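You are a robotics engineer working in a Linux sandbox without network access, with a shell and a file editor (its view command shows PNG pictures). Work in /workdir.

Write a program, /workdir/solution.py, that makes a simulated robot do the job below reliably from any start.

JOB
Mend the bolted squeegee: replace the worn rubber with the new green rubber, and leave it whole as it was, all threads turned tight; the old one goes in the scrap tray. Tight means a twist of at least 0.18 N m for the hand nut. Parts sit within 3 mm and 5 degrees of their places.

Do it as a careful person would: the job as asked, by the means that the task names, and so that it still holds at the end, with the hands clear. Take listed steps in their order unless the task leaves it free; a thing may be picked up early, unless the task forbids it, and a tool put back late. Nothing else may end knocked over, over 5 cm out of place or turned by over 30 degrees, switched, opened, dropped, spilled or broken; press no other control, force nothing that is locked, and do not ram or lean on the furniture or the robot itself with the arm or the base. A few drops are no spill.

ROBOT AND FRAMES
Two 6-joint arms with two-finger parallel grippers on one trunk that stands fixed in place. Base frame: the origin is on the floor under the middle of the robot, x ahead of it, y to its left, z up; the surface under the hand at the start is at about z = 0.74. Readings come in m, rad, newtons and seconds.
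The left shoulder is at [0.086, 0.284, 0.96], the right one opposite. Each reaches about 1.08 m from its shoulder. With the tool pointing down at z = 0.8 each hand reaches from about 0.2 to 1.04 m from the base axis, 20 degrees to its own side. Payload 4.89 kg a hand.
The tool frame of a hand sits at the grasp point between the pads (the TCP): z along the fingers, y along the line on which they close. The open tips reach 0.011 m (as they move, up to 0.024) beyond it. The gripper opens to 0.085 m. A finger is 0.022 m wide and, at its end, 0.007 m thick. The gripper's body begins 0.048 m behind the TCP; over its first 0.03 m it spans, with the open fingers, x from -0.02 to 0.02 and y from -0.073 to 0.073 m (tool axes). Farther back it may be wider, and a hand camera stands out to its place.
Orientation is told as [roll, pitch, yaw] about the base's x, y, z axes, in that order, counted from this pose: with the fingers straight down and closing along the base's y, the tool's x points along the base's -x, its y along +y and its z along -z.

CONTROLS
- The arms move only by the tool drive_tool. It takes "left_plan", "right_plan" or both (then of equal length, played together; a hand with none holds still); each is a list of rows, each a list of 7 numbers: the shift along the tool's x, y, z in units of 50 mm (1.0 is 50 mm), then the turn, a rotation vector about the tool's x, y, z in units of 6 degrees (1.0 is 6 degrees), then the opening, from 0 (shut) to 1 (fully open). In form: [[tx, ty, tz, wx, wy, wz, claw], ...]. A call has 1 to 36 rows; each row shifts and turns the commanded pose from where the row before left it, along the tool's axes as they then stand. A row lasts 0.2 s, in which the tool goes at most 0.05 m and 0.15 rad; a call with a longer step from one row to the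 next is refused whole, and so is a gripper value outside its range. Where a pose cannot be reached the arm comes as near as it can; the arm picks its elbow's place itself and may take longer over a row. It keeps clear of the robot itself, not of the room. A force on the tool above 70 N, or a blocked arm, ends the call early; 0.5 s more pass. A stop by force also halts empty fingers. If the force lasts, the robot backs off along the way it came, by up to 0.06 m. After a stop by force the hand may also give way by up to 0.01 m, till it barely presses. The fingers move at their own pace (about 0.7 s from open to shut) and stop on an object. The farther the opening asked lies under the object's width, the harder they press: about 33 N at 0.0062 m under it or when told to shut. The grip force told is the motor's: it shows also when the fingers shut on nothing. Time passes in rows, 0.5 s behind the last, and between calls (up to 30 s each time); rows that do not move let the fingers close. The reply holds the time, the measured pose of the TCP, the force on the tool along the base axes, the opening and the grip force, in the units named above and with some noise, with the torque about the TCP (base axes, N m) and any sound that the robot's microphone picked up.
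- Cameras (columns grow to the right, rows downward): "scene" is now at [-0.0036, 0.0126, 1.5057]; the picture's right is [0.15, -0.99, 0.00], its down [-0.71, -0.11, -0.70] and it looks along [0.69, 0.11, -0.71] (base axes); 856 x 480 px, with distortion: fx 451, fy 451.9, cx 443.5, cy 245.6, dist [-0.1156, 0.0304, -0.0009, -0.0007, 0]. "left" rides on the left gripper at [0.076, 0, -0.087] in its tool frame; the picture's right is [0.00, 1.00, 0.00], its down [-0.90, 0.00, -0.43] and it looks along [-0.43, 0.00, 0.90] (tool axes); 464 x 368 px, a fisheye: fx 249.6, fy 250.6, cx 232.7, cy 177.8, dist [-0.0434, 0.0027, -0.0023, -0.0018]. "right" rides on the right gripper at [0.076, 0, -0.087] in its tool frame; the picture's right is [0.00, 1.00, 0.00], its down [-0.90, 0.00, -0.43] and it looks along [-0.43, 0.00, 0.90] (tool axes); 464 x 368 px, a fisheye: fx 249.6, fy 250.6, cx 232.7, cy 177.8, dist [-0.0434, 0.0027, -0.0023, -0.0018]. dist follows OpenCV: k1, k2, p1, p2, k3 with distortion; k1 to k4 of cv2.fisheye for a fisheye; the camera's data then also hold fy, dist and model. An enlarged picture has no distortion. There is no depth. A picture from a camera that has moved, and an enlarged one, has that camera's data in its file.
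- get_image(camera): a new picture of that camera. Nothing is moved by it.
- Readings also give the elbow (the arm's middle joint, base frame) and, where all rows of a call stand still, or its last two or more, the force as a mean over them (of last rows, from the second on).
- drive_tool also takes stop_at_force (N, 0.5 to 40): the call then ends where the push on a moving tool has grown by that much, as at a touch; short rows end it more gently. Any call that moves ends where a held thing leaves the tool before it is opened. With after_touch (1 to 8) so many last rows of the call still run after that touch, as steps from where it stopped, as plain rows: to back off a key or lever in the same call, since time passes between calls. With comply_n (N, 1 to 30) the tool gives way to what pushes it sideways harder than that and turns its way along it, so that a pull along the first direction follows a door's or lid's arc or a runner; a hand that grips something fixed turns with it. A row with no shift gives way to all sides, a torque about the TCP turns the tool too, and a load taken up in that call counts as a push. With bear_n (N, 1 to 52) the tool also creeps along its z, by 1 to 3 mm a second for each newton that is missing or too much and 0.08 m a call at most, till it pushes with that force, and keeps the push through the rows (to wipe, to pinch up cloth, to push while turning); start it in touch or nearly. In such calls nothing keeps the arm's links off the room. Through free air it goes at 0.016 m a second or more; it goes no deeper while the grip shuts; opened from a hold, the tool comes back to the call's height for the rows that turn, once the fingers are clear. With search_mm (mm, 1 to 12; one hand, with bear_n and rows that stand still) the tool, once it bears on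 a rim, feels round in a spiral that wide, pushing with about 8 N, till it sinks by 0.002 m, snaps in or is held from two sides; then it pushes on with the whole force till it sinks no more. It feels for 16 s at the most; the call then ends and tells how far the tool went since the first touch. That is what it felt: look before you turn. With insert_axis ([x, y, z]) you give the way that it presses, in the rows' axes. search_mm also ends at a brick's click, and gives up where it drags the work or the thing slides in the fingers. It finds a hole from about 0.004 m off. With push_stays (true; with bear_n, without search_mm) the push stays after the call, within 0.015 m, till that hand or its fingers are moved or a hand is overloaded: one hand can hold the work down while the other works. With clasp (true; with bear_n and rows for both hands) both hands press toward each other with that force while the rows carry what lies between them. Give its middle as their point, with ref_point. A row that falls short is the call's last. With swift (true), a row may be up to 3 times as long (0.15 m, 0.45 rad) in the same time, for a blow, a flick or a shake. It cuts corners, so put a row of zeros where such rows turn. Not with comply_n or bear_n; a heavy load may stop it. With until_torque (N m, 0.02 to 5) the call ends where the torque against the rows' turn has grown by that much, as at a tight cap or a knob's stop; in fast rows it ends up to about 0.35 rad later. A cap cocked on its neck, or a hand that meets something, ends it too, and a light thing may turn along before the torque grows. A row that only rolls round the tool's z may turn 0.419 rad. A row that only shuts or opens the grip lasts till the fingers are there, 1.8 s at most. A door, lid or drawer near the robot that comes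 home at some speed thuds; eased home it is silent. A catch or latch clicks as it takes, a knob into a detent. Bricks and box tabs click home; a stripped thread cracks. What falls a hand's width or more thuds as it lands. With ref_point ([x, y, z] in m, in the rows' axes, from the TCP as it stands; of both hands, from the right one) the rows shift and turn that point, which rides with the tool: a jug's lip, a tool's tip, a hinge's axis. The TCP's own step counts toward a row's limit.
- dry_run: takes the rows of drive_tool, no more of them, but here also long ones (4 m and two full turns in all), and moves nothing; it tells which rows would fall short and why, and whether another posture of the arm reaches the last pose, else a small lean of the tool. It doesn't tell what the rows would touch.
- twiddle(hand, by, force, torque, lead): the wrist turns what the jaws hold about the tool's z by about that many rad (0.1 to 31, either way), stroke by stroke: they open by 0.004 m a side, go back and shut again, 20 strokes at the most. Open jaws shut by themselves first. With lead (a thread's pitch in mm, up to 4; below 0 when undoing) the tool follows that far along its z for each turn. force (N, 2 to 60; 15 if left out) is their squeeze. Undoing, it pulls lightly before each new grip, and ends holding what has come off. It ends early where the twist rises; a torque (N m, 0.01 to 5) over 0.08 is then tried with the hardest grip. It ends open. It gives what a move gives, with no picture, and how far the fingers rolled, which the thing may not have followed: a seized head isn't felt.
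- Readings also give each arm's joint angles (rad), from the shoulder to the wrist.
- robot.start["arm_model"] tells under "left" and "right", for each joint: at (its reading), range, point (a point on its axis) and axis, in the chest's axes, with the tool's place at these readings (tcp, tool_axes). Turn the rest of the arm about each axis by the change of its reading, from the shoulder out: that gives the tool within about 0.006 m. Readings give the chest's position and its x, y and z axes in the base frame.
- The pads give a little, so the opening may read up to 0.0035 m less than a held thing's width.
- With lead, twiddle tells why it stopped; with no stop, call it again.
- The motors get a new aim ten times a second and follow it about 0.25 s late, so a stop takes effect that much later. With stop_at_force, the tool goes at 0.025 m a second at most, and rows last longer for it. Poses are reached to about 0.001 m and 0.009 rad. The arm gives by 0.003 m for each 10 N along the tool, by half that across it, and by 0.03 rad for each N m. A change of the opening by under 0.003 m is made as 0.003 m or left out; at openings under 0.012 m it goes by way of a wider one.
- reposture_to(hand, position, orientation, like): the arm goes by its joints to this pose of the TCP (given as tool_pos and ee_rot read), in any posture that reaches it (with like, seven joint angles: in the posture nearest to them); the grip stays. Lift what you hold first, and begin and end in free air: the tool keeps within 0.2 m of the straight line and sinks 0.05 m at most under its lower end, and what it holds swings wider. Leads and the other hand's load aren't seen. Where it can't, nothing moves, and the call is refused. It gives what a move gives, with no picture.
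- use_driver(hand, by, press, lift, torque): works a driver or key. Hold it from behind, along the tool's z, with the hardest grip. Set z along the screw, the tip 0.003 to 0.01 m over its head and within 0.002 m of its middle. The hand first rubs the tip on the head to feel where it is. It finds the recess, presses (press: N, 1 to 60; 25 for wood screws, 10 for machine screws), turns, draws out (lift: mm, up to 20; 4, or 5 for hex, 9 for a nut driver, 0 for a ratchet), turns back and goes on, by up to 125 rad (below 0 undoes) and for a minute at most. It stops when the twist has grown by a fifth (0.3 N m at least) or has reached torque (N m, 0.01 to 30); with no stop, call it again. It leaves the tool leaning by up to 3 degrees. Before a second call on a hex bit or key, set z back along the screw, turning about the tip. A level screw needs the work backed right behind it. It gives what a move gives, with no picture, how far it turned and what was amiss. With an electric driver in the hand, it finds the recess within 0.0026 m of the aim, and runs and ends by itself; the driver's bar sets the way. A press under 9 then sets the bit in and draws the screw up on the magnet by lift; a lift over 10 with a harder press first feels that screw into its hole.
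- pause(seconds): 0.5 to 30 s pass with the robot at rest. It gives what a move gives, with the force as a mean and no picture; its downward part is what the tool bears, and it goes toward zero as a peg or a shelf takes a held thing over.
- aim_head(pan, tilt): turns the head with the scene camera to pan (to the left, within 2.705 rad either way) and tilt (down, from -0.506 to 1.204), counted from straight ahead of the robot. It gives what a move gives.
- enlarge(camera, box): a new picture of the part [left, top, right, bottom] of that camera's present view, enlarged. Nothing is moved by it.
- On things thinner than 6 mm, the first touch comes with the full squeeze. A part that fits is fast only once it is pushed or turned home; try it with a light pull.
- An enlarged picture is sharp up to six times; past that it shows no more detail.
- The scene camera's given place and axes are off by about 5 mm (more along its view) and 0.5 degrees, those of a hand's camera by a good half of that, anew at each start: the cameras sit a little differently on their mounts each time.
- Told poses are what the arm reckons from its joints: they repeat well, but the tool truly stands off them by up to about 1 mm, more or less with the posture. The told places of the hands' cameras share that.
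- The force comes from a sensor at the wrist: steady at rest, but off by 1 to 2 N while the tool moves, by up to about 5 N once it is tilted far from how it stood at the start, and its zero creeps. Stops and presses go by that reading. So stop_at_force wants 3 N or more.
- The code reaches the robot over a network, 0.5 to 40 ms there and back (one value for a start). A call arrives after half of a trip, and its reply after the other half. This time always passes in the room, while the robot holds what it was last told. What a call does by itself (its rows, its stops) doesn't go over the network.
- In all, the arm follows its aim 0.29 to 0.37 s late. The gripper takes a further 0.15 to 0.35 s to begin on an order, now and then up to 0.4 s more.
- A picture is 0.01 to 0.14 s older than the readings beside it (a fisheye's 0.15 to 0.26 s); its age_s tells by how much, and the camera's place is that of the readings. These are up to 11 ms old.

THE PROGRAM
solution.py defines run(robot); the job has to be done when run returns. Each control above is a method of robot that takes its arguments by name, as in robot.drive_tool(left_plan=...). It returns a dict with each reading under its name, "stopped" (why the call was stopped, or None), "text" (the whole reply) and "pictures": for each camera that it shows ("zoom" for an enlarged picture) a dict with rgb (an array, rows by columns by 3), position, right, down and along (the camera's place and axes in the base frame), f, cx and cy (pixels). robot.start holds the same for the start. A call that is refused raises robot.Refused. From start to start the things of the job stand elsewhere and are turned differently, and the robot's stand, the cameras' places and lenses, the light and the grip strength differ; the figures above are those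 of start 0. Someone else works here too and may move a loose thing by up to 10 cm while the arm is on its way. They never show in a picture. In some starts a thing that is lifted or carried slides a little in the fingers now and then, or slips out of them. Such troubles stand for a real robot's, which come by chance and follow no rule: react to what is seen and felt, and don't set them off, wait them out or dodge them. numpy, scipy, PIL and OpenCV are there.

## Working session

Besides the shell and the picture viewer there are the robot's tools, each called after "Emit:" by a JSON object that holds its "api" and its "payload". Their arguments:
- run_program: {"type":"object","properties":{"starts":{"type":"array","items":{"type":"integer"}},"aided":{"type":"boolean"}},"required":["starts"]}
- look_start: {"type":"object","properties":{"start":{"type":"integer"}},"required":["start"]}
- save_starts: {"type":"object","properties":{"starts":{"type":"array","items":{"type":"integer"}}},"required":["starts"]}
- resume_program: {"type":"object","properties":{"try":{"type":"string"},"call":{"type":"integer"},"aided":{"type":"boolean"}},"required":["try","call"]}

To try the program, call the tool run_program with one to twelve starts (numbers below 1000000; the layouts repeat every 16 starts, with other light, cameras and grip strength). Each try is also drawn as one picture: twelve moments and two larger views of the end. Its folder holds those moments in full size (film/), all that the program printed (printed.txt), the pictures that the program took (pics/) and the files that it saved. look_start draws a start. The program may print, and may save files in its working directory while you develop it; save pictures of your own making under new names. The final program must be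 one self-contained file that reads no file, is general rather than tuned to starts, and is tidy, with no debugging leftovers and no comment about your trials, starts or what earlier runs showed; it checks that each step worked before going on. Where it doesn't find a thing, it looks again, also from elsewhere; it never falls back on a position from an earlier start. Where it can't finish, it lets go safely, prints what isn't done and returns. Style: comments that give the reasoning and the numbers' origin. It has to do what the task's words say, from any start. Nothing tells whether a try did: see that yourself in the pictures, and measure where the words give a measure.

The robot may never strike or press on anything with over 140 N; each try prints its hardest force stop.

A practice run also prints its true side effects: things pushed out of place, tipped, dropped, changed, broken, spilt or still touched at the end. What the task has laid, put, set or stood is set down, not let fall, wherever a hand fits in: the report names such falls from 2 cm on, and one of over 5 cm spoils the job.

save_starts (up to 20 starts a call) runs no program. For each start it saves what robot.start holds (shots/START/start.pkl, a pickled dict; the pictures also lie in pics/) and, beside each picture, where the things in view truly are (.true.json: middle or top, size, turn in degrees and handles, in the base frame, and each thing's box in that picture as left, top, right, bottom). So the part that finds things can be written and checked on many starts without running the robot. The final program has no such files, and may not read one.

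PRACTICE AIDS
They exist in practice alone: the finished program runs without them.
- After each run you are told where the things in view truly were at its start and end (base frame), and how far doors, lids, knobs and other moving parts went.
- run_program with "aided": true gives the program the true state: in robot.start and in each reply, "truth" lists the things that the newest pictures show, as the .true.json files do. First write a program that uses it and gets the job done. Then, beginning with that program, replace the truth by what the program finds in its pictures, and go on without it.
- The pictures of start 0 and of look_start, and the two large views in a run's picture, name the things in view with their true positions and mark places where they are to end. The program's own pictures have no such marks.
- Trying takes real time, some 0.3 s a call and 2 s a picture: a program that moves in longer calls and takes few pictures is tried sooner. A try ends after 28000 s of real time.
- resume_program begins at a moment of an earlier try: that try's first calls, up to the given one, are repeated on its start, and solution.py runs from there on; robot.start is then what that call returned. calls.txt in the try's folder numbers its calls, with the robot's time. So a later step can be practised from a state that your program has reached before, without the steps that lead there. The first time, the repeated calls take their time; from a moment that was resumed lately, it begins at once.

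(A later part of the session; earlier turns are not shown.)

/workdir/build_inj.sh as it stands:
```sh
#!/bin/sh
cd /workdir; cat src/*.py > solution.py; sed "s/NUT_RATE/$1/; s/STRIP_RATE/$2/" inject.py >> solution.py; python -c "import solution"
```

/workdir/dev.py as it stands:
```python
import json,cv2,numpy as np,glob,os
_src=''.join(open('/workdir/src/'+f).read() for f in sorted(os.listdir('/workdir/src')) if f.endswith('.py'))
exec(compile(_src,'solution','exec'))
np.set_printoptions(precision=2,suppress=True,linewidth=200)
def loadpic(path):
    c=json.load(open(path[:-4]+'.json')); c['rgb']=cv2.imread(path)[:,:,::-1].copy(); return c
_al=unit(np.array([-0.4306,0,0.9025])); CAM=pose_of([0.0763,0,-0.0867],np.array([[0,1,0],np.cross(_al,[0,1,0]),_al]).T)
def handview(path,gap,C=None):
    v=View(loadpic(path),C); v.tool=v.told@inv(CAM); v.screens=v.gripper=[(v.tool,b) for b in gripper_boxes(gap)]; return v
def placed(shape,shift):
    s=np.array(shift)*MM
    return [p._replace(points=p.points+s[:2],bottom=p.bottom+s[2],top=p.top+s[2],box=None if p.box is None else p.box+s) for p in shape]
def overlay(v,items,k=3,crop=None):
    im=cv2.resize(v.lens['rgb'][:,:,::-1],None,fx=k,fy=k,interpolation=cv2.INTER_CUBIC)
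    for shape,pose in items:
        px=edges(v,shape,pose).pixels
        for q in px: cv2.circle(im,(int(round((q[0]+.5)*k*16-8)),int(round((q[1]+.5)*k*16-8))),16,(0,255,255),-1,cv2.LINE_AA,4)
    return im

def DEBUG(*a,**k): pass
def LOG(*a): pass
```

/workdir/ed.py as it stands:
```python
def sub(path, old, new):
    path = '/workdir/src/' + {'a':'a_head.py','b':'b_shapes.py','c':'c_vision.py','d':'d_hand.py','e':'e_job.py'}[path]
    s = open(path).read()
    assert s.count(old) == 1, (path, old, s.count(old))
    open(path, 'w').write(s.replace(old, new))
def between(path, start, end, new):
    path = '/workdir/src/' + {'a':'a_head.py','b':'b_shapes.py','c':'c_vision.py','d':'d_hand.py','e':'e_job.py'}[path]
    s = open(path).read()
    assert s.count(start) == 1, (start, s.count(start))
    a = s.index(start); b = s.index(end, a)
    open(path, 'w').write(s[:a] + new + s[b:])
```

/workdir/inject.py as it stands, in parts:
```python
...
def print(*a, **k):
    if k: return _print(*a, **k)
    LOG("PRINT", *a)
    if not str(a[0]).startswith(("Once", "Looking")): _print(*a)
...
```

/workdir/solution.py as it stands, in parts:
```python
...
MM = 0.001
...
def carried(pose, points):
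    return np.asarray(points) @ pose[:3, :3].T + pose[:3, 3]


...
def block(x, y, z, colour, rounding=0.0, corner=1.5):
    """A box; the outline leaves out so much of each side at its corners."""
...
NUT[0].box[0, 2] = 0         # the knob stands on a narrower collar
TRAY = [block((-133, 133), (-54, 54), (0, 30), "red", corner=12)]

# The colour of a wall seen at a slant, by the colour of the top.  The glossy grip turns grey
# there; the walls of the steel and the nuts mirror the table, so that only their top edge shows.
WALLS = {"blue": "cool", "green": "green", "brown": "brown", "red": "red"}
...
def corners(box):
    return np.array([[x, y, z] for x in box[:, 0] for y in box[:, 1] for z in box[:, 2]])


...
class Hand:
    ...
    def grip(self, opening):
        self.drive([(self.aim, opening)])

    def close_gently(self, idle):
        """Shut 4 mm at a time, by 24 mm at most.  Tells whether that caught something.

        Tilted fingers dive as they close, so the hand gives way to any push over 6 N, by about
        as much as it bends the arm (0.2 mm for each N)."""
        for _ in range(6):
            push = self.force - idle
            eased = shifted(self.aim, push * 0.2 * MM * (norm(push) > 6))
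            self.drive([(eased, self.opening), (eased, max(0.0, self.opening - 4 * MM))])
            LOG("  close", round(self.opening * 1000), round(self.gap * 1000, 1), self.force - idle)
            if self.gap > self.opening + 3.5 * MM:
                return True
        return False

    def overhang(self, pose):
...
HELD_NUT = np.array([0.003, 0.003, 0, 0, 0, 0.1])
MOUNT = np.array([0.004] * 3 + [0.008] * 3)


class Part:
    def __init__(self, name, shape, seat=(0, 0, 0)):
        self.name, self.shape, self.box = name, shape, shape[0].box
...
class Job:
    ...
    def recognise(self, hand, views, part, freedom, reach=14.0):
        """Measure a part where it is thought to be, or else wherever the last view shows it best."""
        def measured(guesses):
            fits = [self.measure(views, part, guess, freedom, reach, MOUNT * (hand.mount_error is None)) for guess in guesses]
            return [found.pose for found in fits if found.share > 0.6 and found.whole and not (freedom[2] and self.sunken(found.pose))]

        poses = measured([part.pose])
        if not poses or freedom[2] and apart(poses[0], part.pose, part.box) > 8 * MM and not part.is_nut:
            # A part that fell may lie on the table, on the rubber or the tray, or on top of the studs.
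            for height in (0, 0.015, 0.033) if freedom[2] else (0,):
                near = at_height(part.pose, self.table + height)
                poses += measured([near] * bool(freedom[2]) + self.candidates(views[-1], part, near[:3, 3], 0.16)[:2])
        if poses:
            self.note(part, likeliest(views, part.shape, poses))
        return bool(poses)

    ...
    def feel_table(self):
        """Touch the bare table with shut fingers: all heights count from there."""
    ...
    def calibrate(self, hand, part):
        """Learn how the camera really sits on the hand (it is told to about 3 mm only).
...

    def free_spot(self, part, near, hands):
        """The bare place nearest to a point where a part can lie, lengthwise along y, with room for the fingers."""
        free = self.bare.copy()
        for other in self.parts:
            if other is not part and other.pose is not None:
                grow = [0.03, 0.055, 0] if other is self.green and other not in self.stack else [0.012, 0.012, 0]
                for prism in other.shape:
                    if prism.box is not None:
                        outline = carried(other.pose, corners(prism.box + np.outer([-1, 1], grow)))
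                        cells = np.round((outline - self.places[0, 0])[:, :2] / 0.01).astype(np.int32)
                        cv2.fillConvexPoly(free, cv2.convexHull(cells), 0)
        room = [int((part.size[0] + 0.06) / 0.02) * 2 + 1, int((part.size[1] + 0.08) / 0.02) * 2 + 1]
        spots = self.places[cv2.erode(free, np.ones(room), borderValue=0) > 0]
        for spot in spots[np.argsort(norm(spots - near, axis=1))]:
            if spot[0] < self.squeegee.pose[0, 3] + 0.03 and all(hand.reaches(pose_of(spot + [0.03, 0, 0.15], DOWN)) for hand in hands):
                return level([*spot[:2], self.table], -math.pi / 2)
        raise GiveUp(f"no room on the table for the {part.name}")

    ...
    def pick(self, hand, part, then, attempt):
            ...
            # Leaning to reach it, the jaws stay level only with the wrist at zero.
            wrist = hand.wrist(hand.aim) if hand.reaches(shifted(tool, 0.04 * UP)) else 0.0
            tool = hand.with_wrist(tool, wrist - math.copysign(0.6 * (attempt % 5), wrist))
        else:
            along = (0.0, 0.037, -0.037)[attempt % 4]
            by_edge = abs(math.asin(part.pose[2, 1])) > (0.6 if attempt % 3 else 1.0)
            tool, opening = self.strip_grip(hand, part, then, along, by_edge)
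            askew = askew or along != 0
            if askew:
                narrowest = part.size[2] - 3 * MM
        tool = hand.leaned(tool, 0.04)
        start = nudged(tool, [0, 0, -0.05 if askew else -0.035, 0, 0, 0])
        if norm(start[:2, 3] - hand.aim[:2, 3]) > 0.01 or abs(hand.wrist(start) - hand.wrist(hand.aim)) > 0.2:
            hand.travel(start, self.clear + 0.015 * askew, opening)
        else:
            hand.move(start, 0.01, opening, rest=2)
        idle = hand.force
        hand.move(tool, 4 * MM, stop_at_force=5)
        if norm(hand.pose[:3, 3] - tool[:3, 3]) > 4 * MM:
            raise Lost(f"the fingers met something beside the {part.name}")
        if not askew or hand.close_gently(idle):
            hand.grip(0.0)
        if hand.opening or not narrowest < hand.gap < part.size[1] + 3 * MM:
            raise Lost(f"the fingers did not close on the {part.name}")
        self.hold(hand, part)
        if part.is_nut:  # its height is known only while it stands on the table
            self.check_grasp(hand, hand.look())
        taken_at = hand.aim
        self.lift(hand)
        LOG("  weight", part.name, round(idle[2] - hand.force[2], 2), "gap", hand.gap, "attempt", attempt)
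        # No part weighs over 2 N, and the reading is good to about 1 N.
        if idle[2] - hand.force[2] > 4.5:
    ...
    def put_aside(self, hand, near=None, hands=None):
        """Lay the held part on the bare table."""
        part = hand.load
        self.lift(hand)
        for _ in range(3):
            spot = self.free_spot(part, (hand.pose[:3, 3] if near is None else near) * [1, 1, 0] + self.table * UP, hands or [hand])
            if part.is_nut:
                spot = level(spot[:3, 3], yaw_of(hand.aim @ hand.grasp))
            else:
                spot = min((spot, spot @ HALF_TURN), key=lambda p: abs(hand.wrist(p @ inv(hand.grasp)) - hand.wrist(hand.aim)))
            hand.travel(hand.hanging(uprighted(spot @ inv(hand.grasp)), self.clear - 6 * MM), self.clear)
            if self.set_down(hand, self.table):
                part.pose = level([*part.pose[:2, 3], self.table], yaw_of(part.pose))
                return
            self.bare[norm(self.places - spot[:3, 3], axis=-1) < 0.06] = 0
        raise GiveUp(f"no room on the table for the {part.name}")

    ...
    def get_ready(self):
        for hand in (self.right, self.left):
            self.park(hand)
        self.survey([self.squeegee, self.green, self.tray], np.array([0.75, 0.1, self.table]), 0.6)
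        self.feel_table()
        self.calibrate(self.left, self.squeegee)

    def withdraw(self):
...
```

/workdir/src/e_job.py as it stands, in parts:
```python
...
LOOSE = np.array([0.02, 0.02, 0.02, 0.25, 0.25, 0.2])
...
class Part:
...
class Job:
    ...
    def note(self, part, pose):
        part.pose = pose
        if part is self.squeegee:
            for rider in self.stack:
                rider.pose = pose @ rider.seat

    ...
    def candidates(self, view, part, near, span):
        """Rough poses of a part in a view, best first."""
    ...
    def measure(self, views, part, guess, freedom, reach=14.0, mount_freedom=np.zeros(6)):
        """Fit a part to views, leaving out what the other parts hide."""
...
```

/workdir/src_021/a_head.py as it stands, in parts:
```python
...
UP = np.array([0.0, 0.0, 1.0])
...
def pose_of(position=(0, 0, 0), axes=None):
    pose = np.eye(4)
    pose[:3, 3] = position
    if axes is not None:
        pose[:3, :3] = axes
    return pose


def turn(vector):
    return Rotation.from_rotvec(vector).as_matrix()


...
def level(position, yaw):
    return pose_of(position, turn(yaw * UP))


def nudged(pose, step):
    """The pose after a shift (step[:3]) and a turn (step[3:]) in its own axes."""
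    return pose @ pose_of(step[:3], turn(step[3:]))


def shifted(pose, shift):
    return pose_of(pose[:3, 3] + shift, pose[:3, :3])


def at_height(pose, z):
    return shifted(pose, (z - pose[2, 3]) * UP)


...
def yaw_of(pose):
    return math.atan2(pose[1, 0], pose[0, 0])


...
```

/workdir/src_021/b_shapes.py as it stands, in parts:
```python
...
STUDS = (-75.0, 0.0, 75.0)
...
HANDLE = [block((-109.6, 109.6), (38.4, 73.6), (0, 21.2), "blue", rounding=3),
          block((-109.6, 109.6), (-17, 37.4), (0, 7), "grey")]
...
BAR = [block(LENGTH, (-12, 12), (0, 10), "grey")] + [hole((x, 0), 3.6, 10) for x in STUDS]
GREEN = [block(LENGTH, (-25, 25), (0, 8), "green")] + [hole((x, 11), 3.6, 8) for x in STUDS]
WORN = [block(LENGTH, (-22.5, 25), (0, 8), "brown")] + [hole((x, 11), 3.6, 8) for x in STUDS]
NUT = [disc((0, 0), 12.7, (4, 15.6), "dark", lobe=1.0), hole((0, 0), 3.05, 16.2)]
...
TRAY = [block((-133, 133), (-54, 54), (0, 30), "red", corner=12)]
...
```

View /workdir/tmp/m.png

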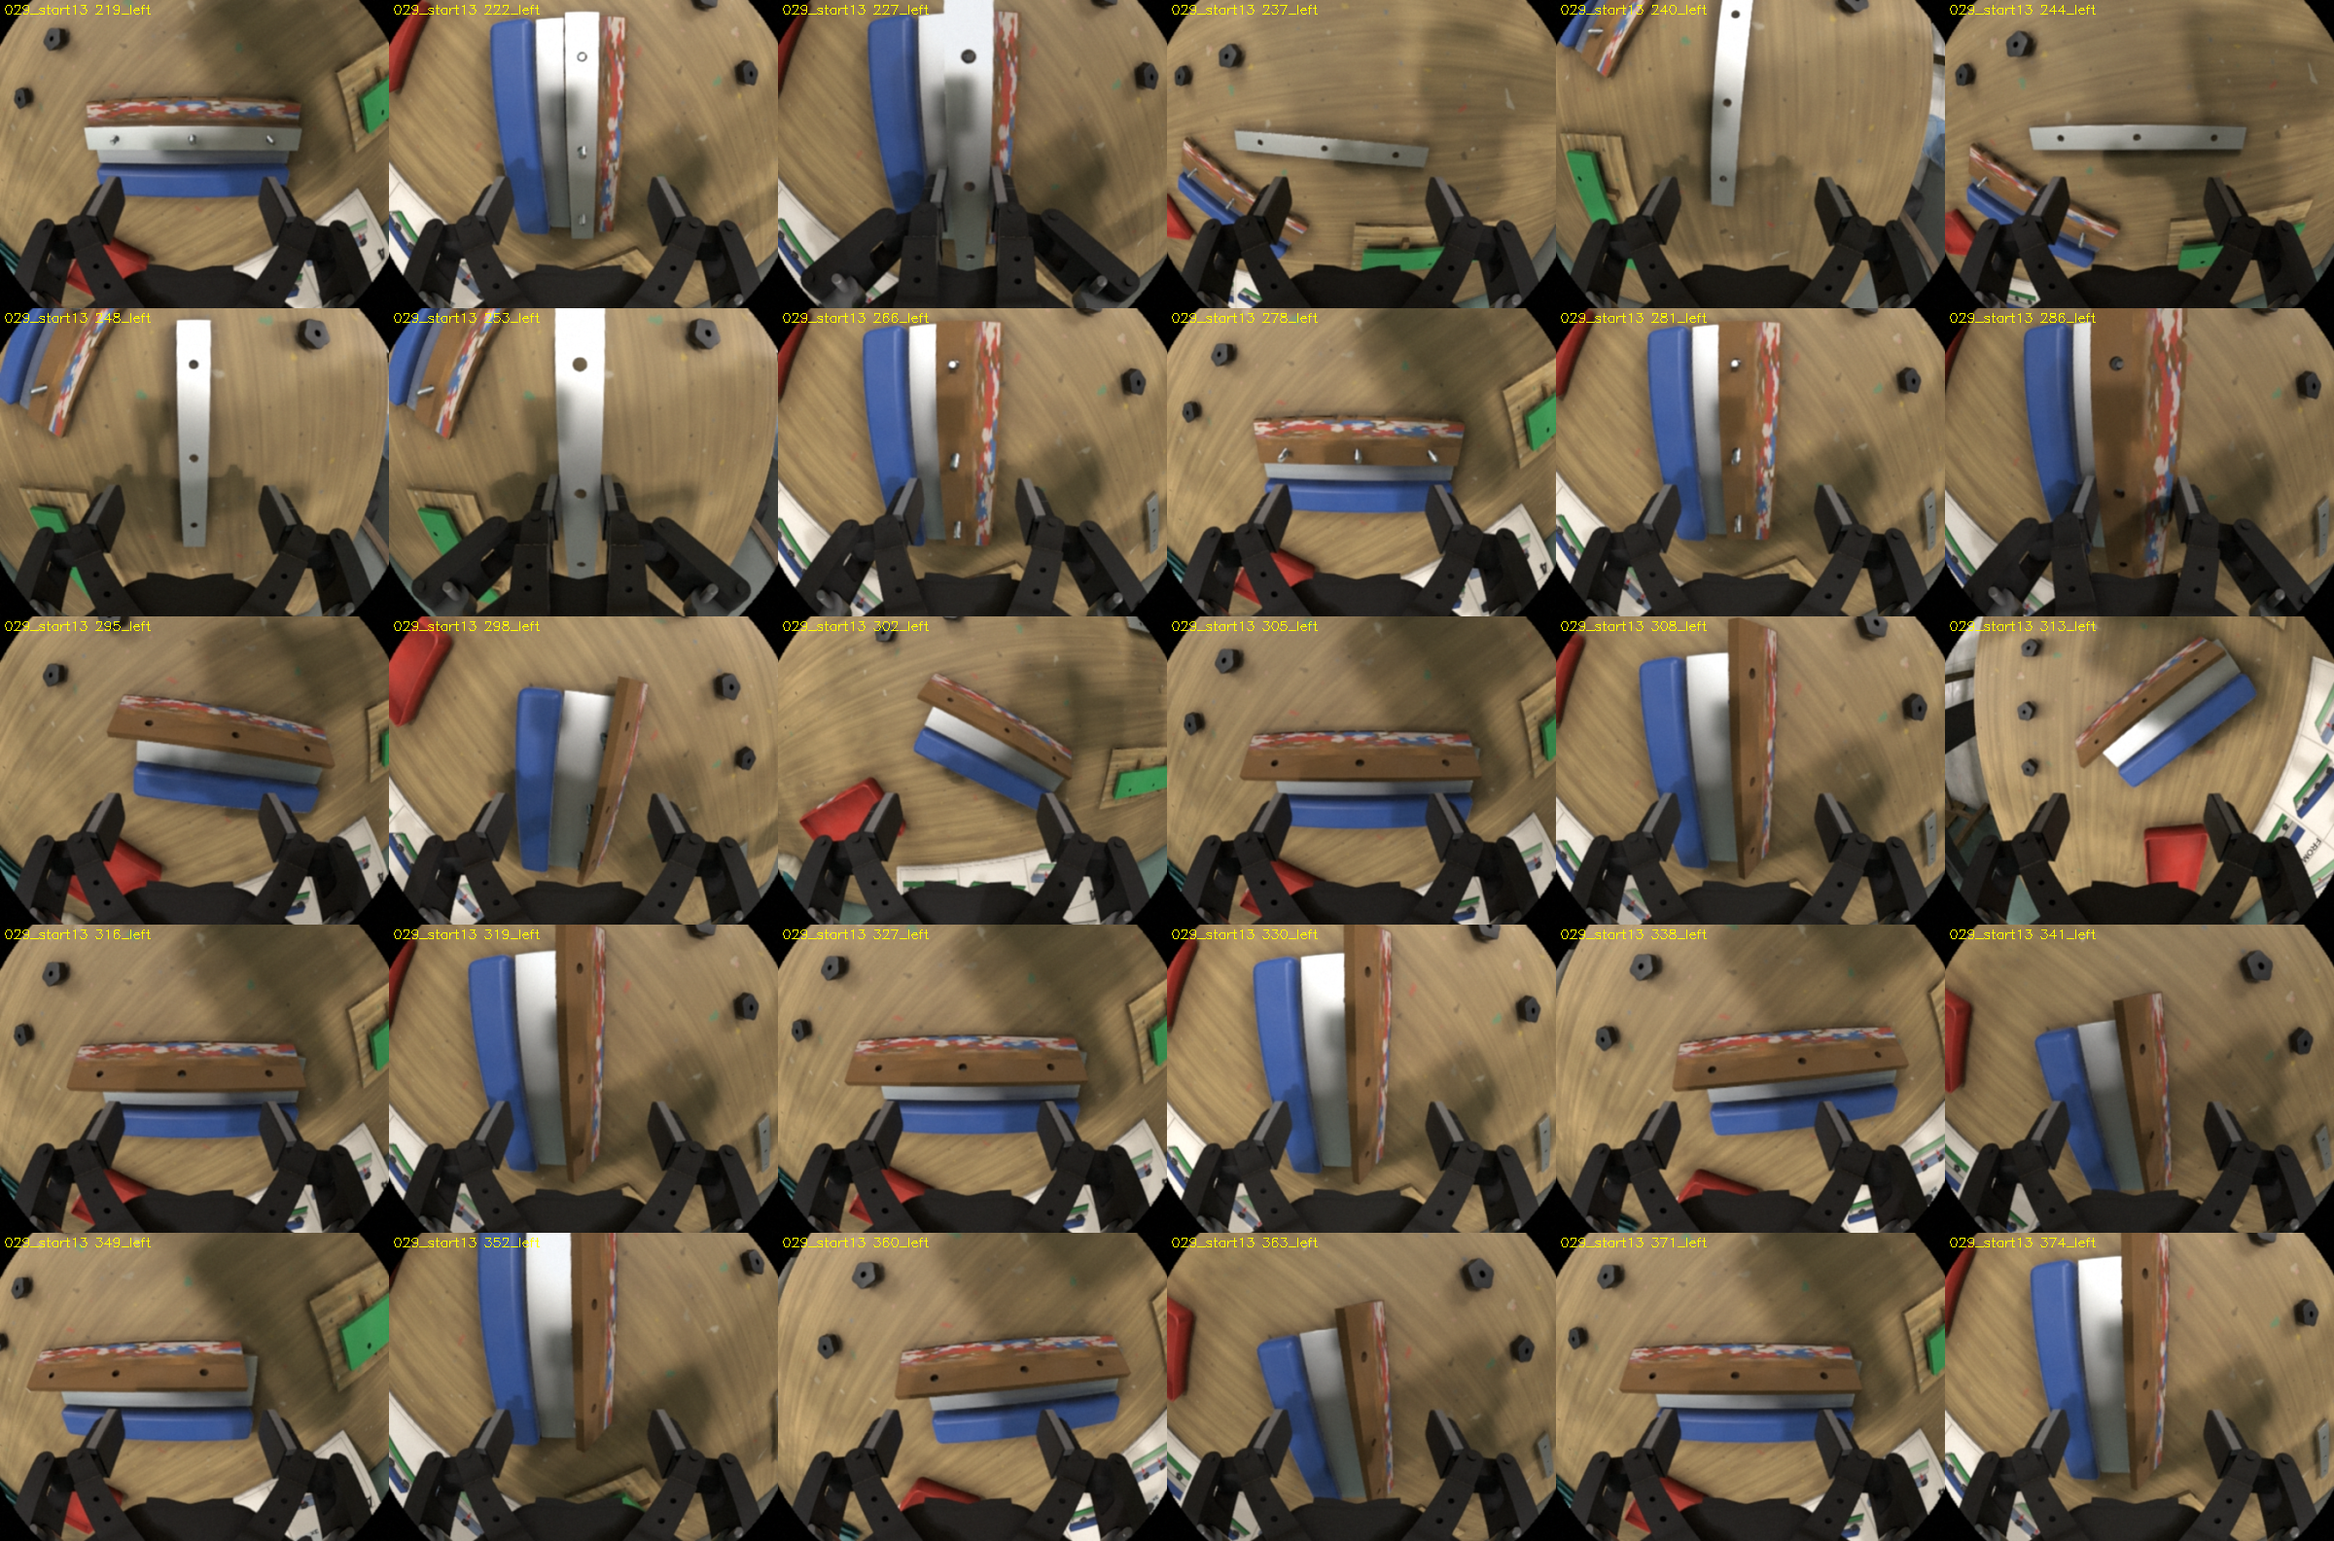

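```bash
cd /workdir && cat > t21.py <<'EOF'
from dev import *
import time
def mk(table, sq, mount):
    job=Job.__new__(Job)
    job.table=table
    job.squeegee, job.tray = Part("squeegee", HANDLE), Part("scrap tray", TRAY)
    job.worn, job.green = Part("worn rubber", WORN, (0, -11, 7)), Part("green rubber", GREEN, (0, -11, 7))
    job.bar = Part("clamp bar", BAR, (0, 0, 15))
    job.nuts = [Part(f"hand nut {n + 1}", NUT, (x, 0, 25)) for n, x in enumerate(STUDS)]
    job.parts = [job.squeegee, job.tray, job.worn, job.green, job.bar, *job.nuts]
    job.stack=[]
    job.squeegee.pose=level([sq[0]/1000,sq[1]/1000,table],math.radians(sq[2]))
    class H: pass
    h=H(); h.mount_error=pose_of(np.array(mount[:3])/1000,turn(np.radians(mount[3:])))
    return job,h
def show(job,P):
    rel=inv(job.squeegee.pose)@P
    return f"rel {np.round(rel[:3,3]*1000)} yaw {math.degrees(yaw_of(rel)):.0f} pitch {math.degrees(math.asin(P[2,0])):.0f} roll {math.degrees(math.atan2(P[2,1],P[2,2])):.0f}"
if __name__=='__main__':
  for run,sq,mount,name,pairs in (
    ('029_start13',(763.77,177.32,-131.37),(1.32,1.97,-1.43,-0.17,0.47,-0.28),'worn',[(295,298),(305,308),(316,319),(338,341),(349,352)]),
    ('029_start9',(724.12,151.17,-91.21),(-1.86,1.34,-2.32,-0.14,0.13,-0.33),'bar',[(612,616),(623,626),(633,636),(645,648),(656,659)])):
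    job,h=mk(0.74,sq,mount); part=getattr(job,name)
    if name=='bar': job.stack=[job.green]; job.note(job.squeegee,job.squeegee.pose)
    for pr in pairs:
        views=[handview(f'runs/{run}/pics/{k:03d}_left.png',0.085,h.mount_error) for k in pr]
        part.pose=level([*views[-1].tool[:2,3],0.755],yaw_of(job.squeegee.pose))
        print(run,pr)
        near=at_height(part.pose,0.74+0.015)
        for g in [near]+job.candidates(views[-1],part,near[:3,3],0.16)[:2]:
            for roll in (0.9,-0.9):
                t=time.time()
                f=job.measure(views,part,nudged(shifted(g,0.005*UP),[0,0,0,roll,0,0]),LOOSE,30.0)
                print('   ',show(job,g),'|',roll,'->',show(job,f.pose),round(f.share,2),f.whole,round(time.time()-t,2))
EOF
python t21.py
```

```text
029_start13 (295, 298)
    rel [52. 16. 15.] yaw 0 pitch 0 roll 0 | 0.9 -> rel [19. -6. 17.] yaw -1 pitch 2 roll 72 0.62 True 0.04
    rel [52. 16. 15.] yaw 0 pitch 0 roll 0 | -0.9 -> rel [88. -6. 39.] yaw -4 pitch 10 roll -69 0.0 False 0.04
029_start13 (305, 308)
    rel [19. -9. 15.] yaw 0 pitch 0 roll 0 | 0.9 -> rel [ 18. -10.  21.] yaw 0 pitch -0 roll 64 0.75 True 0.03
    rel [19. -9. 15.] yaw 0 pitch 0 roll 0 | -0.9 -> rel [ 17. -13.  63.] yaw 0 pitch -0 roll -74 0.09 True 0.03
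    rel [23. -8. 15.] yaw 2 pitch 0 roll 0 | 0.9 -> rel [ 18. -10.  21.] yaw 0 pitch -0 roll 64 0.74 True 0.03
    rel [23. -8. 15.] yaw 2 pitch 0 roll 0 | -0.9 -> rel [ 15. -14.  60.] yaw 1 pitch -1 roll -71 0.15 True 0.03
    rel [78. -7. 15.] yaw 2 pitch 0 roll 0 | 0.9 -> rel [93. -9. 20.] yaw 0 pitch -0 roll 66 0.19 True 0.03
    rel [78. -7. 15.] yaw 2 pitch 0 roll 0 | -0.9 -> rel [-14. -12.   2.] yaw -1 pitch 26 roll -64 0.24 True 0.03
029_start13 (316, 319)
    rel [ 10. -12.  15.] yaw 0 pitch 0 roll 0 | 0.9 -> rel [18. -9. 21.] yaw 0 pitch -0 roll 66 0.58 True 0.03
    rel [ 10. -12.  15.] yaw 0 pitch 0 roll 0 | -0.9 -> rel [  3. -15.  51.] yaw 3 pitch -3 roll -60 0.29 True 0.03
    rel [17. -9. 15.] yaw -1 pitch 0 roll 0 | 0.9 -> rel [18. -9. 21.] yaw 0 pitch -0 roll 66 0.58 True 0.03
    rel [17. -9. 15.] yaw -1 pitch 0 roll 0 | -0.9 -> rel [  9. -15.  61.] yaw 1 pitch -2 roll -71 0.11 True 0.03
    rel [79. -7. 15.] yaw -1 pitch 0 roll 0 | 0.9 -> rel [90. -7. 11.] yaw 2 pitch -5 roll 67 0.1 True 0.03
    rel [79. -7. 15.] yaw -1 pitch 0 roll 0 | -0.9 -> rel [-24. -11.   3.] yaw -2 pitch 25 roll -62 0.17 True 0.03
029_start13 (338, 341)
    rel [64. -5. 15.] yaw 0 pitch 0 roll 0 | 0.9 -> rel [45. -8. 20.] yaw 2 pitch -3 roll 70 0.18 True 0.03
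    rel [64. -5. 15.] yaw 0 pitch 0 roll 0 | -0.9 -> rel [ 10. -12.  28.] yaw -0 pitch 13 roll -62 0.39 True 0.03
    rel [ 18. -12.  15.] yaw -1 pitch 0 roll 0 | 0.9 -> rel [18. -9. 21.] yaw -0 pitch 0 roll 66 0.79 True 0.03
    rel [ 18. -12.  15.] yaw -1 pitch 0 roll 0 | -0.9 -> rel [ 19. -18.  49.] yaw 4 pitch -7 roll -48 0.27 True 0.03
029_start13 (349, 352)
    rel [-47.  -3.  15.] yaw 0 pitch 0 roll 0 | 0.9 -> rel [-41.  -9.  20.] yaw 0 pitch -1 roll 64 0.13 True 0.03
    rel [-47.  -3.  15.] yaw 0 pitch 0 roll 0 | -0.9 -> rel [-62. -12.  35.] yaw 0 pitch 7 roll -71 0.19 True 0.03
029_start9 (612, 616)
    rel [-0. -0. 15.] yaw 0 pitch 0 roll 0 | 0.9 -> rel [ 1.  2. 39.] yaw 0 pitch -0 roll 64 0.29 True 0.03
    rel [-0. -0. 15.] yaw 0 pitch 0 roll 0 | -0.9 -> rel [ -0. -11.  27.] yaw 0 pitch 0 roll -49 0.47 True 0.03
    rel [-19.  30.  15.] yaw 1 pitch 0 roll 0 | 0.9 -> rel [-0. 34. -4.] yaw 0 pitch -0 roll 6 0.93 True 0.03
    rel [-19.  30.  15.] yaw 1 pitch 0 roll 0 | -0.9 -> rel [ 0. 32. -5.] yaw 0 pitch -0 roll -3 0.59 True 0.03
    rel [-76.  28.  15.] yaw 1 pitch 0 roll 0 | 0.9 -> rel [-97.  28.  48.] yaw 1 pitch 16 roll 128 0.12 True 0.03
    rel [-76.  28.  15.] yaw 1 pitch 0 roll 0 | -0.9 -> rel [-76.  16.  -2.] yaw 0 pitch 0 roll -64 0.35 True 0.03
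029_start9 (623, 626)
    rel [-1. 33. 15.] yaw 0 pitch 0 roll 0 | 0.9 -> rel [ 0. 32. -4.] yaw 1 pitch -0 roll 1 0.92 True 0.03
    rel [-1. 33. 15.] yaw 0 pitch 0 roll 0 | -0.9 -> rel [ 0. 31. -4.] yaw 1 pitch -1 roll -4 0.94 True 0.03
    rel [-22.  32.  15.] yaw 1 pitch 0 roll 0 | 0.9 -> rel [ 0. 32. -4.] yaw 1 pitch -0 roll 2 0.92 True 0.03
    rel [-22.  32.  15.] yaw 1 pitch 0 roll 0 | -0.9 -> rel [-1. 24. -3.] yaw 1 pitch 1 roll -35 0.47 False 0.03
    rel [35. 34. 15.] yaw 1 pitch 0 roll 0 | 0.9 -> rel [ 0. 32. -4.] yaw 1 pitch -0 roll 2 0.92 True 0.03
    rel [35. 34. 15.] yaw 1 pitch 0 roll 0 | -0.9 -> rel [-4. 24. -9.] yaw 2 pitch 5 roll -29 0.38 True 0.03
029_start9 (633, 636)
    rel [-1. 30. 15.] yaw 0 pitch 0 roll 0 | 0.9 -> rel [ 0. 31. -4.] yaw 1 pitch -0 roll -2 0.94 True 0.03
    rel [-1. 30. 15.] yaw 0 pitch 0 roll 0 | -0.9 -> rel [ 0. 31. -4.] yaw 1 pitch -0 roll -3 0.94 True 0.03
    rel [-22.  33.  15.] yaw 1 pitch 0 roll 0 | 0.9 -> rel [ 0. 32. -4.] yaw 1 pitch -0 roll 1 0.92 True 0.03
    rel [-22.  33.  15.] yaw 1 pitch 0 roll 0 | -0.9 -> rel [ 1. 25. -1.] yaw 1 pitch -1 roll -32 0.59 True 0.03
    rel [-79.  31.  15.] yaw 1 pitch 0 roll 0 | 0.9 -> rel [-42.  35.  12.] yaw 1 pitch -0 roll 31 0.02 True 0.03
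    rel [-79.  31.  15.] yaw 1 pitch 0 roll 0 | -0.9 -> rel [-108.  -23.   -7.] yaw 61 pitch 37 roll -102 0.0 False 0.03
029_start9 (645, 648)
    rel [-0.  2. 15.] yaw 0 pitch 0 roll 0 | 0.9 -> rel [-4.  1. 30.] yaw 1 pitch 6 roll 59 0.37 True 0.03
    rel [-0.  2. 15.] yaw 0 pitch 0 roll 0 | -0.9 -> rel [ 1.  2. 19.] yaw -11 pitch 21 roll -81 0.03 True 0.03
    rel [-22.  29.  15.] yaw 1 pitch 0 roll 0 | 0.9 -> rel [ 0. 34. -4.] yaw 0 pitch -0 roll 6 0.91 True 0.03
    rel [-22.  29.  15.] yaw 1 pitch 0 roll 0 | -0.9 -> rel [ 0. 32. -4.] yaw 1 pitch -1 roll -4 0.73 True 0.03
    rel [-79.  31.  15.] yaw 1 pitch 0 roll 0 | 0.9 -> rel [-80.  26.  37.] yaw 3 pitch 6 roll 120 0.0 True 0.03
    rel [-79.  31.  15.] yaw 1 pitch 0 roll 0 | -0.9 -> rel [-42.  16.  -1.] yaw 0 pitch 0 roll -62 0.35 True 0.03
029_start9 (656, 659)
    rel [-57.   4.  15.] yaw 0 pitch 0 roll 0 | 0.9 -> rel [-57.   1.  27.] yaw 1 pitch 9 roll 60 0.04 True 0.03
    rel [-57.   4.  15.] yaw 0 pitch 0 roll 0 | -0.9 -> rel [-67.   9.   4.] yaw -11 pitch 23 roll -85 0.0 False 0.03
    rel [-4. 32. 15.] yaw 1 pitch 0 roll 0 | 0.9 -> rel [-0. 33. -4.] yaw 1 pitch -0 roll -5 0.57 True 0.03
    rel [-4. 32. 15.] yaw 1 pitch 0 roll 0 | -0.9 -> rel [-0. 26. -2.] yaw 1 pitch -0 roll -30 0.8 False 0.03
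    rel [-61.  31.  15.] yaw 1 pitch 0 roll 0 | 0.9 -> rel [-20.  36.   5.] yaw -0 pitch 8 roll 45 0.1 True 0.03
    rel [-61.  31.  15.] yaw 1 pitch 0 roll 0 | -0.9 -> rel [-58.  11.   2.] yaw 0 pitch -0 roll -84 0.3 True 0.03
```

```bash
cd /workdir && for d in runs/02[2-9]_*; do s=$(grep -h "^Stopped" $d/printed.txt); [ -n "$s" ] && echo $d $s "|" $(grep "^SEEN" $d/debug.txt | tail -1 | cut -c1-130); done; echo; grep -h "^SEEN clamp" runs/02[2-9]_*/debug.txt | grep -v "true tilt [0-3] " | cut -c1-130; echo; grep -H "LOST" runs/02[01]_*/debug.txt runs/01[6-9]_*/debug.txt | grep slipped | cut -c1-140
```

```text
runs/023_start0 Stopped: cannot make out the squeegee. |
runs/023_start1 Stopped: cannot make out the squeegee. |
runs/023_start10 Stopped: cannot make out the squeegee. |
runs/023_start12 Stopped: cannot make out the squeegee. |
runs/023_start13 Stopped: cannot make out the squeegee. |
runs/023_start14 Stopped: cannot make out the squeegee. |
runs/023_start15 Stopped: cannot make out the squeegee. |
runs/023_start2 Stopped: cannot make out the squeegee. |
runs/023_start3 Stopped: cannot make out the squeegee. |
runs/023_start5 Stopped: cannot make out the squeegee. |
runs/023_start7 Stopped: cannot make out the squeegee. |
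runs/023_start8 Stopped: cannot make out the squeegee. |
runs/025_start0 Stopped: cannot make out the hand nut 2. | SEEN hand nut 2 rel [29. 34. 0.] -46 pitch 0 roll 0 | off [-3.3 3.2 17. ] true tilt 91 fit 346
runs/025_start1 Stopped: the left arm was stopped on its way: stopped in row 5 (left hand): the arm was blocked (forearm on something outside); the commanded pose is now the measured one. | SEEN worn rubber rel [ 0. -4. 24.] 0 pitch 0 roll 66 | off [-2.6 0.9 -0.5] true tilt 58 fit 116
runs/025_start10 Stopped: cannot find the hand nut 1. | SEEN hand nut 1 rel [-53. 28. 0.] -98 pitch 0 roll 0 | off [-126.2 -54.2 0.3] true tilt 0 fit 133
runs/025_start12 Stopped: cannot make out the worn rubber. | SEEN worn rubber rel [ 198. -276. 0.] -59 pitch 0 roll 0 | off [-24.8 4. -0.2] true tilt 0 fit 188
runs/025_start13 Stopped: cannot get the hand nut 2 to its place. | SEEN hand nut 2 rel [-4. 2. 21.] -18 pitch -21 roll 0 | off [-0.9 -0.8 4.6] true tilt 180 fit 435
runs/025_start14 Stopped: cannot make out the worn rubber. | SEEN worn rubber rel [ 415. -161. 0.] -15 pitch 0 roll 0 | off [-8.5 -2.1 -0.2] true tilt 0 fit 225
runs/025_start2 Stopped: cannot get the hand nut 1 to its place. | SEEN hand nut 1 rel [-76. 1. 20.] 29 pitch -3 roll 9 | off [-0.6 0.1 4.9] true tilt 180 fit 648
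runs/025_start3 Stopped: cannot get the green rubber to its place. | SEEN green rubber rel [-68. 5. 25.] 3 pitch 0 roll -44 | off [ 0. -1.2 0.2] true tilt 44 fit 220
runs/025_start5 Stopped: cannot make out the worn rubber. | SEEN worn rubber rel [243. 359. 0.] 44 pitch 0 roll 0 | off [-11.9 -11.6 0.4] true tilt 0 fit 169
runs/025_start7 Stopped: cannot make out the worn rubber. | SEEN worn rubber rel [446. 256. 0.] 17 pitch 0 roll 0 | off [-16. -3.2 -0.3] true tilt 0 fit 173
runs/025_start8 Stopped: cannot make out the worn rubber. | SEEN worn rubber rel [ 296. -124. 0.] -46 pitch 0 roll 0 | off [-20.9 -0. -0.3] true tilt 0 fit 183
runs/028_start12 Stopped: the left hand cannot reach [ 1.02 -0.01 0.84]. | SEEN clamp bar rel [222. 34. 0.] -52 pitch 0 roll 0 | off [-219.2 155.4 12.9] true tilt 33 fit 214
runs/028_start2 Stopped: cannot make out the scrap tray. | SEEN worn rubber rel [243. 271. 0.] 48 pitch 0 roll 0 | off [ 0.9 -0.1 -0.5] true tilt 0 fit 102
runs/028_start5 Stopped: row 1 steps farther than a row can; nothing moved. | SEEN clamp bar rel [ -88. -274. 0.] 46 pitch 0 roll 0 | off [0.3 0.2 0.5] true tilt 0 fit 151
runs/029_start12 Stopped: cannot get the green rubber to its place. | SEEN green rubber rel [-188. 225. 5.] -53 pitch 1 roll 7 | off [-0.4 0.1 0.5] true tilt 7 fit 298
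runs/029_start13 Stopped: cannot make out the worn rubber. | SEEN worn rubber rel [64. -5. 0.] -7 pitch 0 roll 0 | off [22.8 41.1 19. ] true tilt 58 fit 110
runs/029_start9 Stopped: cannot make out the clamp bar. | SEEN clamp bar rel [57. 4. 0.] 1 pitch 0 roll 0 | off [-9.8 56.6 22.4] true tilt 90 fit 243

SEEN clamp bar rel [-79. -62.  15.] -2 pitch -8 roll 0 | off [-0.4 -0.7  0.5] true tilt 8 fit 44
SEEN clamp bar rel [ -7. -23.  13.] 4 pitch 1 roll 11 | off [-0.3  0.2  1.1] true tilt 11 fit 170
SEEN clamp bar rel [ -7. -23.  13.] 4 pitch 1 roll 10 | off [0.2 0.6 0.9] true tilt 11 fit 172
SEEN clamp bar rel [ -36. -142.   10.] 29 pitch 5 roll 0 | off [ 0.2 -0.2 -0.1] true tilt 5 fit 146
SEEN clamp bar rel [-30. -27.  13.] -2 pitch 0 roll 13 | off [-1.2  0.2  0.4] true tilt 12 fit 42
SEEN clamp bar rel [-19. -20.  14.] 0 pitch 0 roll 11 | off [0.1 0.4 0.1] true tilt 12 fit 43
SEEN clamp bar rel [222.  34.   0.] -52 pitch 0 roll 0 | off [-219.2  155.4   12.9] true tilt 33 fit 214
SEEN clamp bar rel [ -1. -54.   0.] -1 pitch 0 roll 0 | off [0.1 0.1 0.1] true tilt 180 fit 218
SEEN clamp bar rel [ -1. -54.   0.] -1 pitch 0 roll 0 | off [0.1 0.2 0.1] true tilt 180 fit 220
SEEN clamp bar rel [ -1. -54.   0.] -1 pitch 0 roll 0 | off [0.1 0.1 0.1] true tilt 180 fit 222
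SEEN clamp bar rel [ -1. -54.   0.] -1 pitch 0 roll 0 | off [0.1 0.1 0.1] true tilt 180 fit 224
SEEN clamp bar rel [ -2. -82.   0.] 0 pitch 0 roll 0 | no truth fit 235
SEEN clamp bar rel [ 1.  0. 15.] 0 pitch 0 roll 0 | off [0.3 0.1 0.4] true tilt 180 fit 239
SEEN clamp bar rel [-11. -93.   0.] 5 pitch 0 roll 0 | off [ 0.1 -0.4 -0.5] true tilt 180 fit 40
SEEN clamp bar rel [  0. -52.   0.] -1 pitch 0 roll 0 | no truth fit 40
SEEN clamp bar rel [  0. -52.   0.] 0 pitch 0 roll 0 | no truth fit 42
SEEN clamp bar rel [  0. -52.   0.] -1 pitch 0 roll 0 | no truth fit 44
SEEN clamp bar rel [  0. -51.   0.] -1 pitch 0 roll 0 | no truth fit 46
SEEN clamp bar rel [  1. -80.   0.] -2 pitch 0 roll 0 | no truth fit 57
SEEN clamp bar rel [  0. -78.   0.] -3 pitch 0 roll 0 | no truth fit 68
SEEN clamp bar rel [ -0. -79.   0.] -3 pitch 0 roll 0 | off [ 0.7 -0.4  0.3] true tilt 180 fit 79
SEEN clamp bar rel [  1. -75.   0.] -7 pitch 0 roll 0 | off [ 0.4 -0.   0.3] true tilt 180 fit 90
SEEN clamp bar rel [ -20. -147.    0.] 14 pitch 0 roll 0 | off [ 0.6 -0.4  0.3] true tilt 180 fit 104
SEEN clamp bar rel [ -90. -372.    0.] 44 pitch 0 roll 0 | off [ 0.8 -0.2  0.3] true tilt 180 fit 252
SEEN clamp bar rel [ -89. -373.    0.] 46 pitch 0 roll 0 | no truth fit 263
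SEEN clamp bar rel [ 0.  0. 15.] 0 pitch 0 roll 0 | off [ 0.3 -0.3  0.3] true tilt 180 fit 267
SEEN clamp bar rel [57.  4.  0.] 1 pitch 0 roll 0 | off [-9.8 56.6 22.4] true tilt 90 fit 243

runs/020_start29/debug.txt:LOST the worn rubber slipped out of the fingers 398.2 [ 0.66 -0.15  0.81] stopped in row 18 (left hand): the held
runs/020_start29/debug.txt:LOST the green rubber slipped out of the fingers 560.5 [0.77 0.2  0.81] stopped in row 16 (left hand): the held t
runs/021_start33/debug.txt:LOST the green rubber slipped out of the fingers 544.9 [0.9  0.49 0.81] stopped in row 5 (left hand): the held th
runs/021_start34/debug.txt:LOST the worn rubber slipped out of the fingers 470.3 [ 0.81 -0.25  0.81] stopped in row 8 (right hand): the held
runs/021_start40/debug.txt:LOST the green rubber slipped out of the fingers 558.8 [0.88 0.24 0.81] stopped in row 15 (left hand): the held t
runs/021_start42/debug.txt:LOST the clamp bar slipped out of the fingers 377.2 [0.76 0.1  0.79] stopped in row 7 (left hand): the held thing
runs/019_start4/debug.txt:LOST the worn rubber slipped out of the fingers 405.2 [ 0.6  -0.    0.81] stopped in row 11 (left hand): the held 
```

```bash
cd /workdir && cp -r src src_029 && cat > tmp/e1.py <<'EOF'
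import sys; sys.path.insert(0,'/workdir')
from ed import *
sub('e','''            # A part that fell may lie on the table, on the rubber or the tray, or on top of the studs.
            for height in (0, 0.015, 0.033) if freedom[2] else (0,):
                near = at_height(part.pose, self.table + height)
                poses += measured([near] * bool(freedom[2]) + self.candidates(views[-1], part, near[:3, 3], 0.16)[:2])
''','''            for height, roll in FALLEN if freedom[2] else FALLEN[:1]:
                if not roll or not (poses or part.is_nut):
                    near = at_height(part.pose, self.table + height)
                    guesses = [near] * bool(freedom[2]) + self.candidates(views[-1], part, near[:3, 3], 0.16)[:2]
                    poses += measured([nudged(guess, [0, 0, 0, roll, 0, 0]) for guess in guesses])
''')
sub('e','''MOUNT = np.array([0.004] * 3 + [0.008] * 3)
''','''MOUNT = np.array([0.004] * 3 + [0.008] * 3)

# (height, roll) of a part that fell: on the table, on the rubber or the tray, on top of the studs, or leaning on them.
FALLEN = ((0, 0), (0.015, 0), (0.033, 0), (0.02, 0.9), (0.02, -0.9))
''')
between('e','    def free_spot(','        room = [','''    def blot(self, cells, pose, box):
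        """Strike what a box covers from a map of the table."""
        outline = np.round((carried(pose, corners(box)) - self.places[0, 0])[:, :2] / 0.01).astype(np.int32)
        cv2.fillConvexPoly(cells, cv2.convexHull(outline), 0)

    def free_spot(self, part, near, hands):
        """The bare place nearest to a point where a part can lie, lengthwise along y, with room for the fingers."""
        free = self.bare.copy()
        for other in self.parts:
            if other is not part and other.pose is not None:
                for prism in other.shape:
                    if prism.box is not None:
                        self.blot(free, other.pose, prism.box + [[-0.012], [0.012]])
''')
sub('e','''            self.bare[norm(self.places - spot[:3, 3], axis=-1) < 0.06] = 0
''','''            self.blot(self.bare, spot, part.box)
''')
sub('e','''        self.feel_table()
        self.calibrate(self.left, self.squeegee)
''','''        self.blot(self.bare, self.green.pose, SPARES_BOARD)
        self.feel_table()
        self.calibrate(self.left, self.squeegee)
''')
sub('b','''TRAY = [block((-133, 133), (-54, 54), (0, 30), "red", corner=12)]
''','''TRAY = [block((-133, 133), (-54, 54), (0, 30), "red", corner=12)]
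# The green rubber lies on a wooden board, 250 x 120, that looks like the table; with 25 mm to spare all round.
SPARES_BOARD = np.array([[-150, -85, 0], [150, 85, 21]]) * MM
''')
sub('e','''        if not askew or hand.close_gently(idle):
            hand.grip(0.0)
        if hand.opening or not narrowest < hand.gap < part.size[1] + 3 * MM:
''','''        if not askew:
            hand.grip(0.0)
        if askew and not hand.close_gently(idle) or not narrowest < hand.gap < part.size[1] + 3 * MM:
''')
sub('e','''        if askew:
            self.put_aside(hand)
''','''        if askew:
            self.blot(self.bare, taken_at @ hand.grasp, part.box)  # something is in the way there
            self.put_aside(hand)
''')
sub('d','''            if self.gap > self.opening + 3.5 * MM:
                return True
''','''            if self.gap > self.opening + 3.5 * MM:
                self.grip(max(0.0, self.gap - 7 * MM))  # the full squeeze, yet no deep dive should the part tip
                return True
''')
EOF
python tmp/e1.py && ./build_inj.sh 0 0.08; grep -n "SPARES_BOARD\|blot" solution.py; grep -n "build_inj" ~/.bash_history 2>/dev/null | tail -3; grep -n "RATE = " runs/029_start9/solution.py runs/028_start0/solution.py
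```

```text
150:SPARES_BOARD = np.array([[-150, -85, 0], [150, 85, 21]]) * MM
856:    def blot(self, cells, pose, box):
868:                        self.blot(free, other.pose, prism.box + [[-0.012], [0.012]])
955:            self.blot(self.bare, taken_at @ hand.grasp, part.box)  # something is in the way there
1048:            self.blot(self.bare, spot, part.box)
1333:        self.blot(self.bare, self.green.pose, SPARES_BOARD)
runs/029_start9/solution.py:1391:RATE = {'nut': 1e-9, 'strip': 0.08}
runs/028_start0/solution.py:1377:RATE = {'nut': 0, 'strip': 0.1}
```

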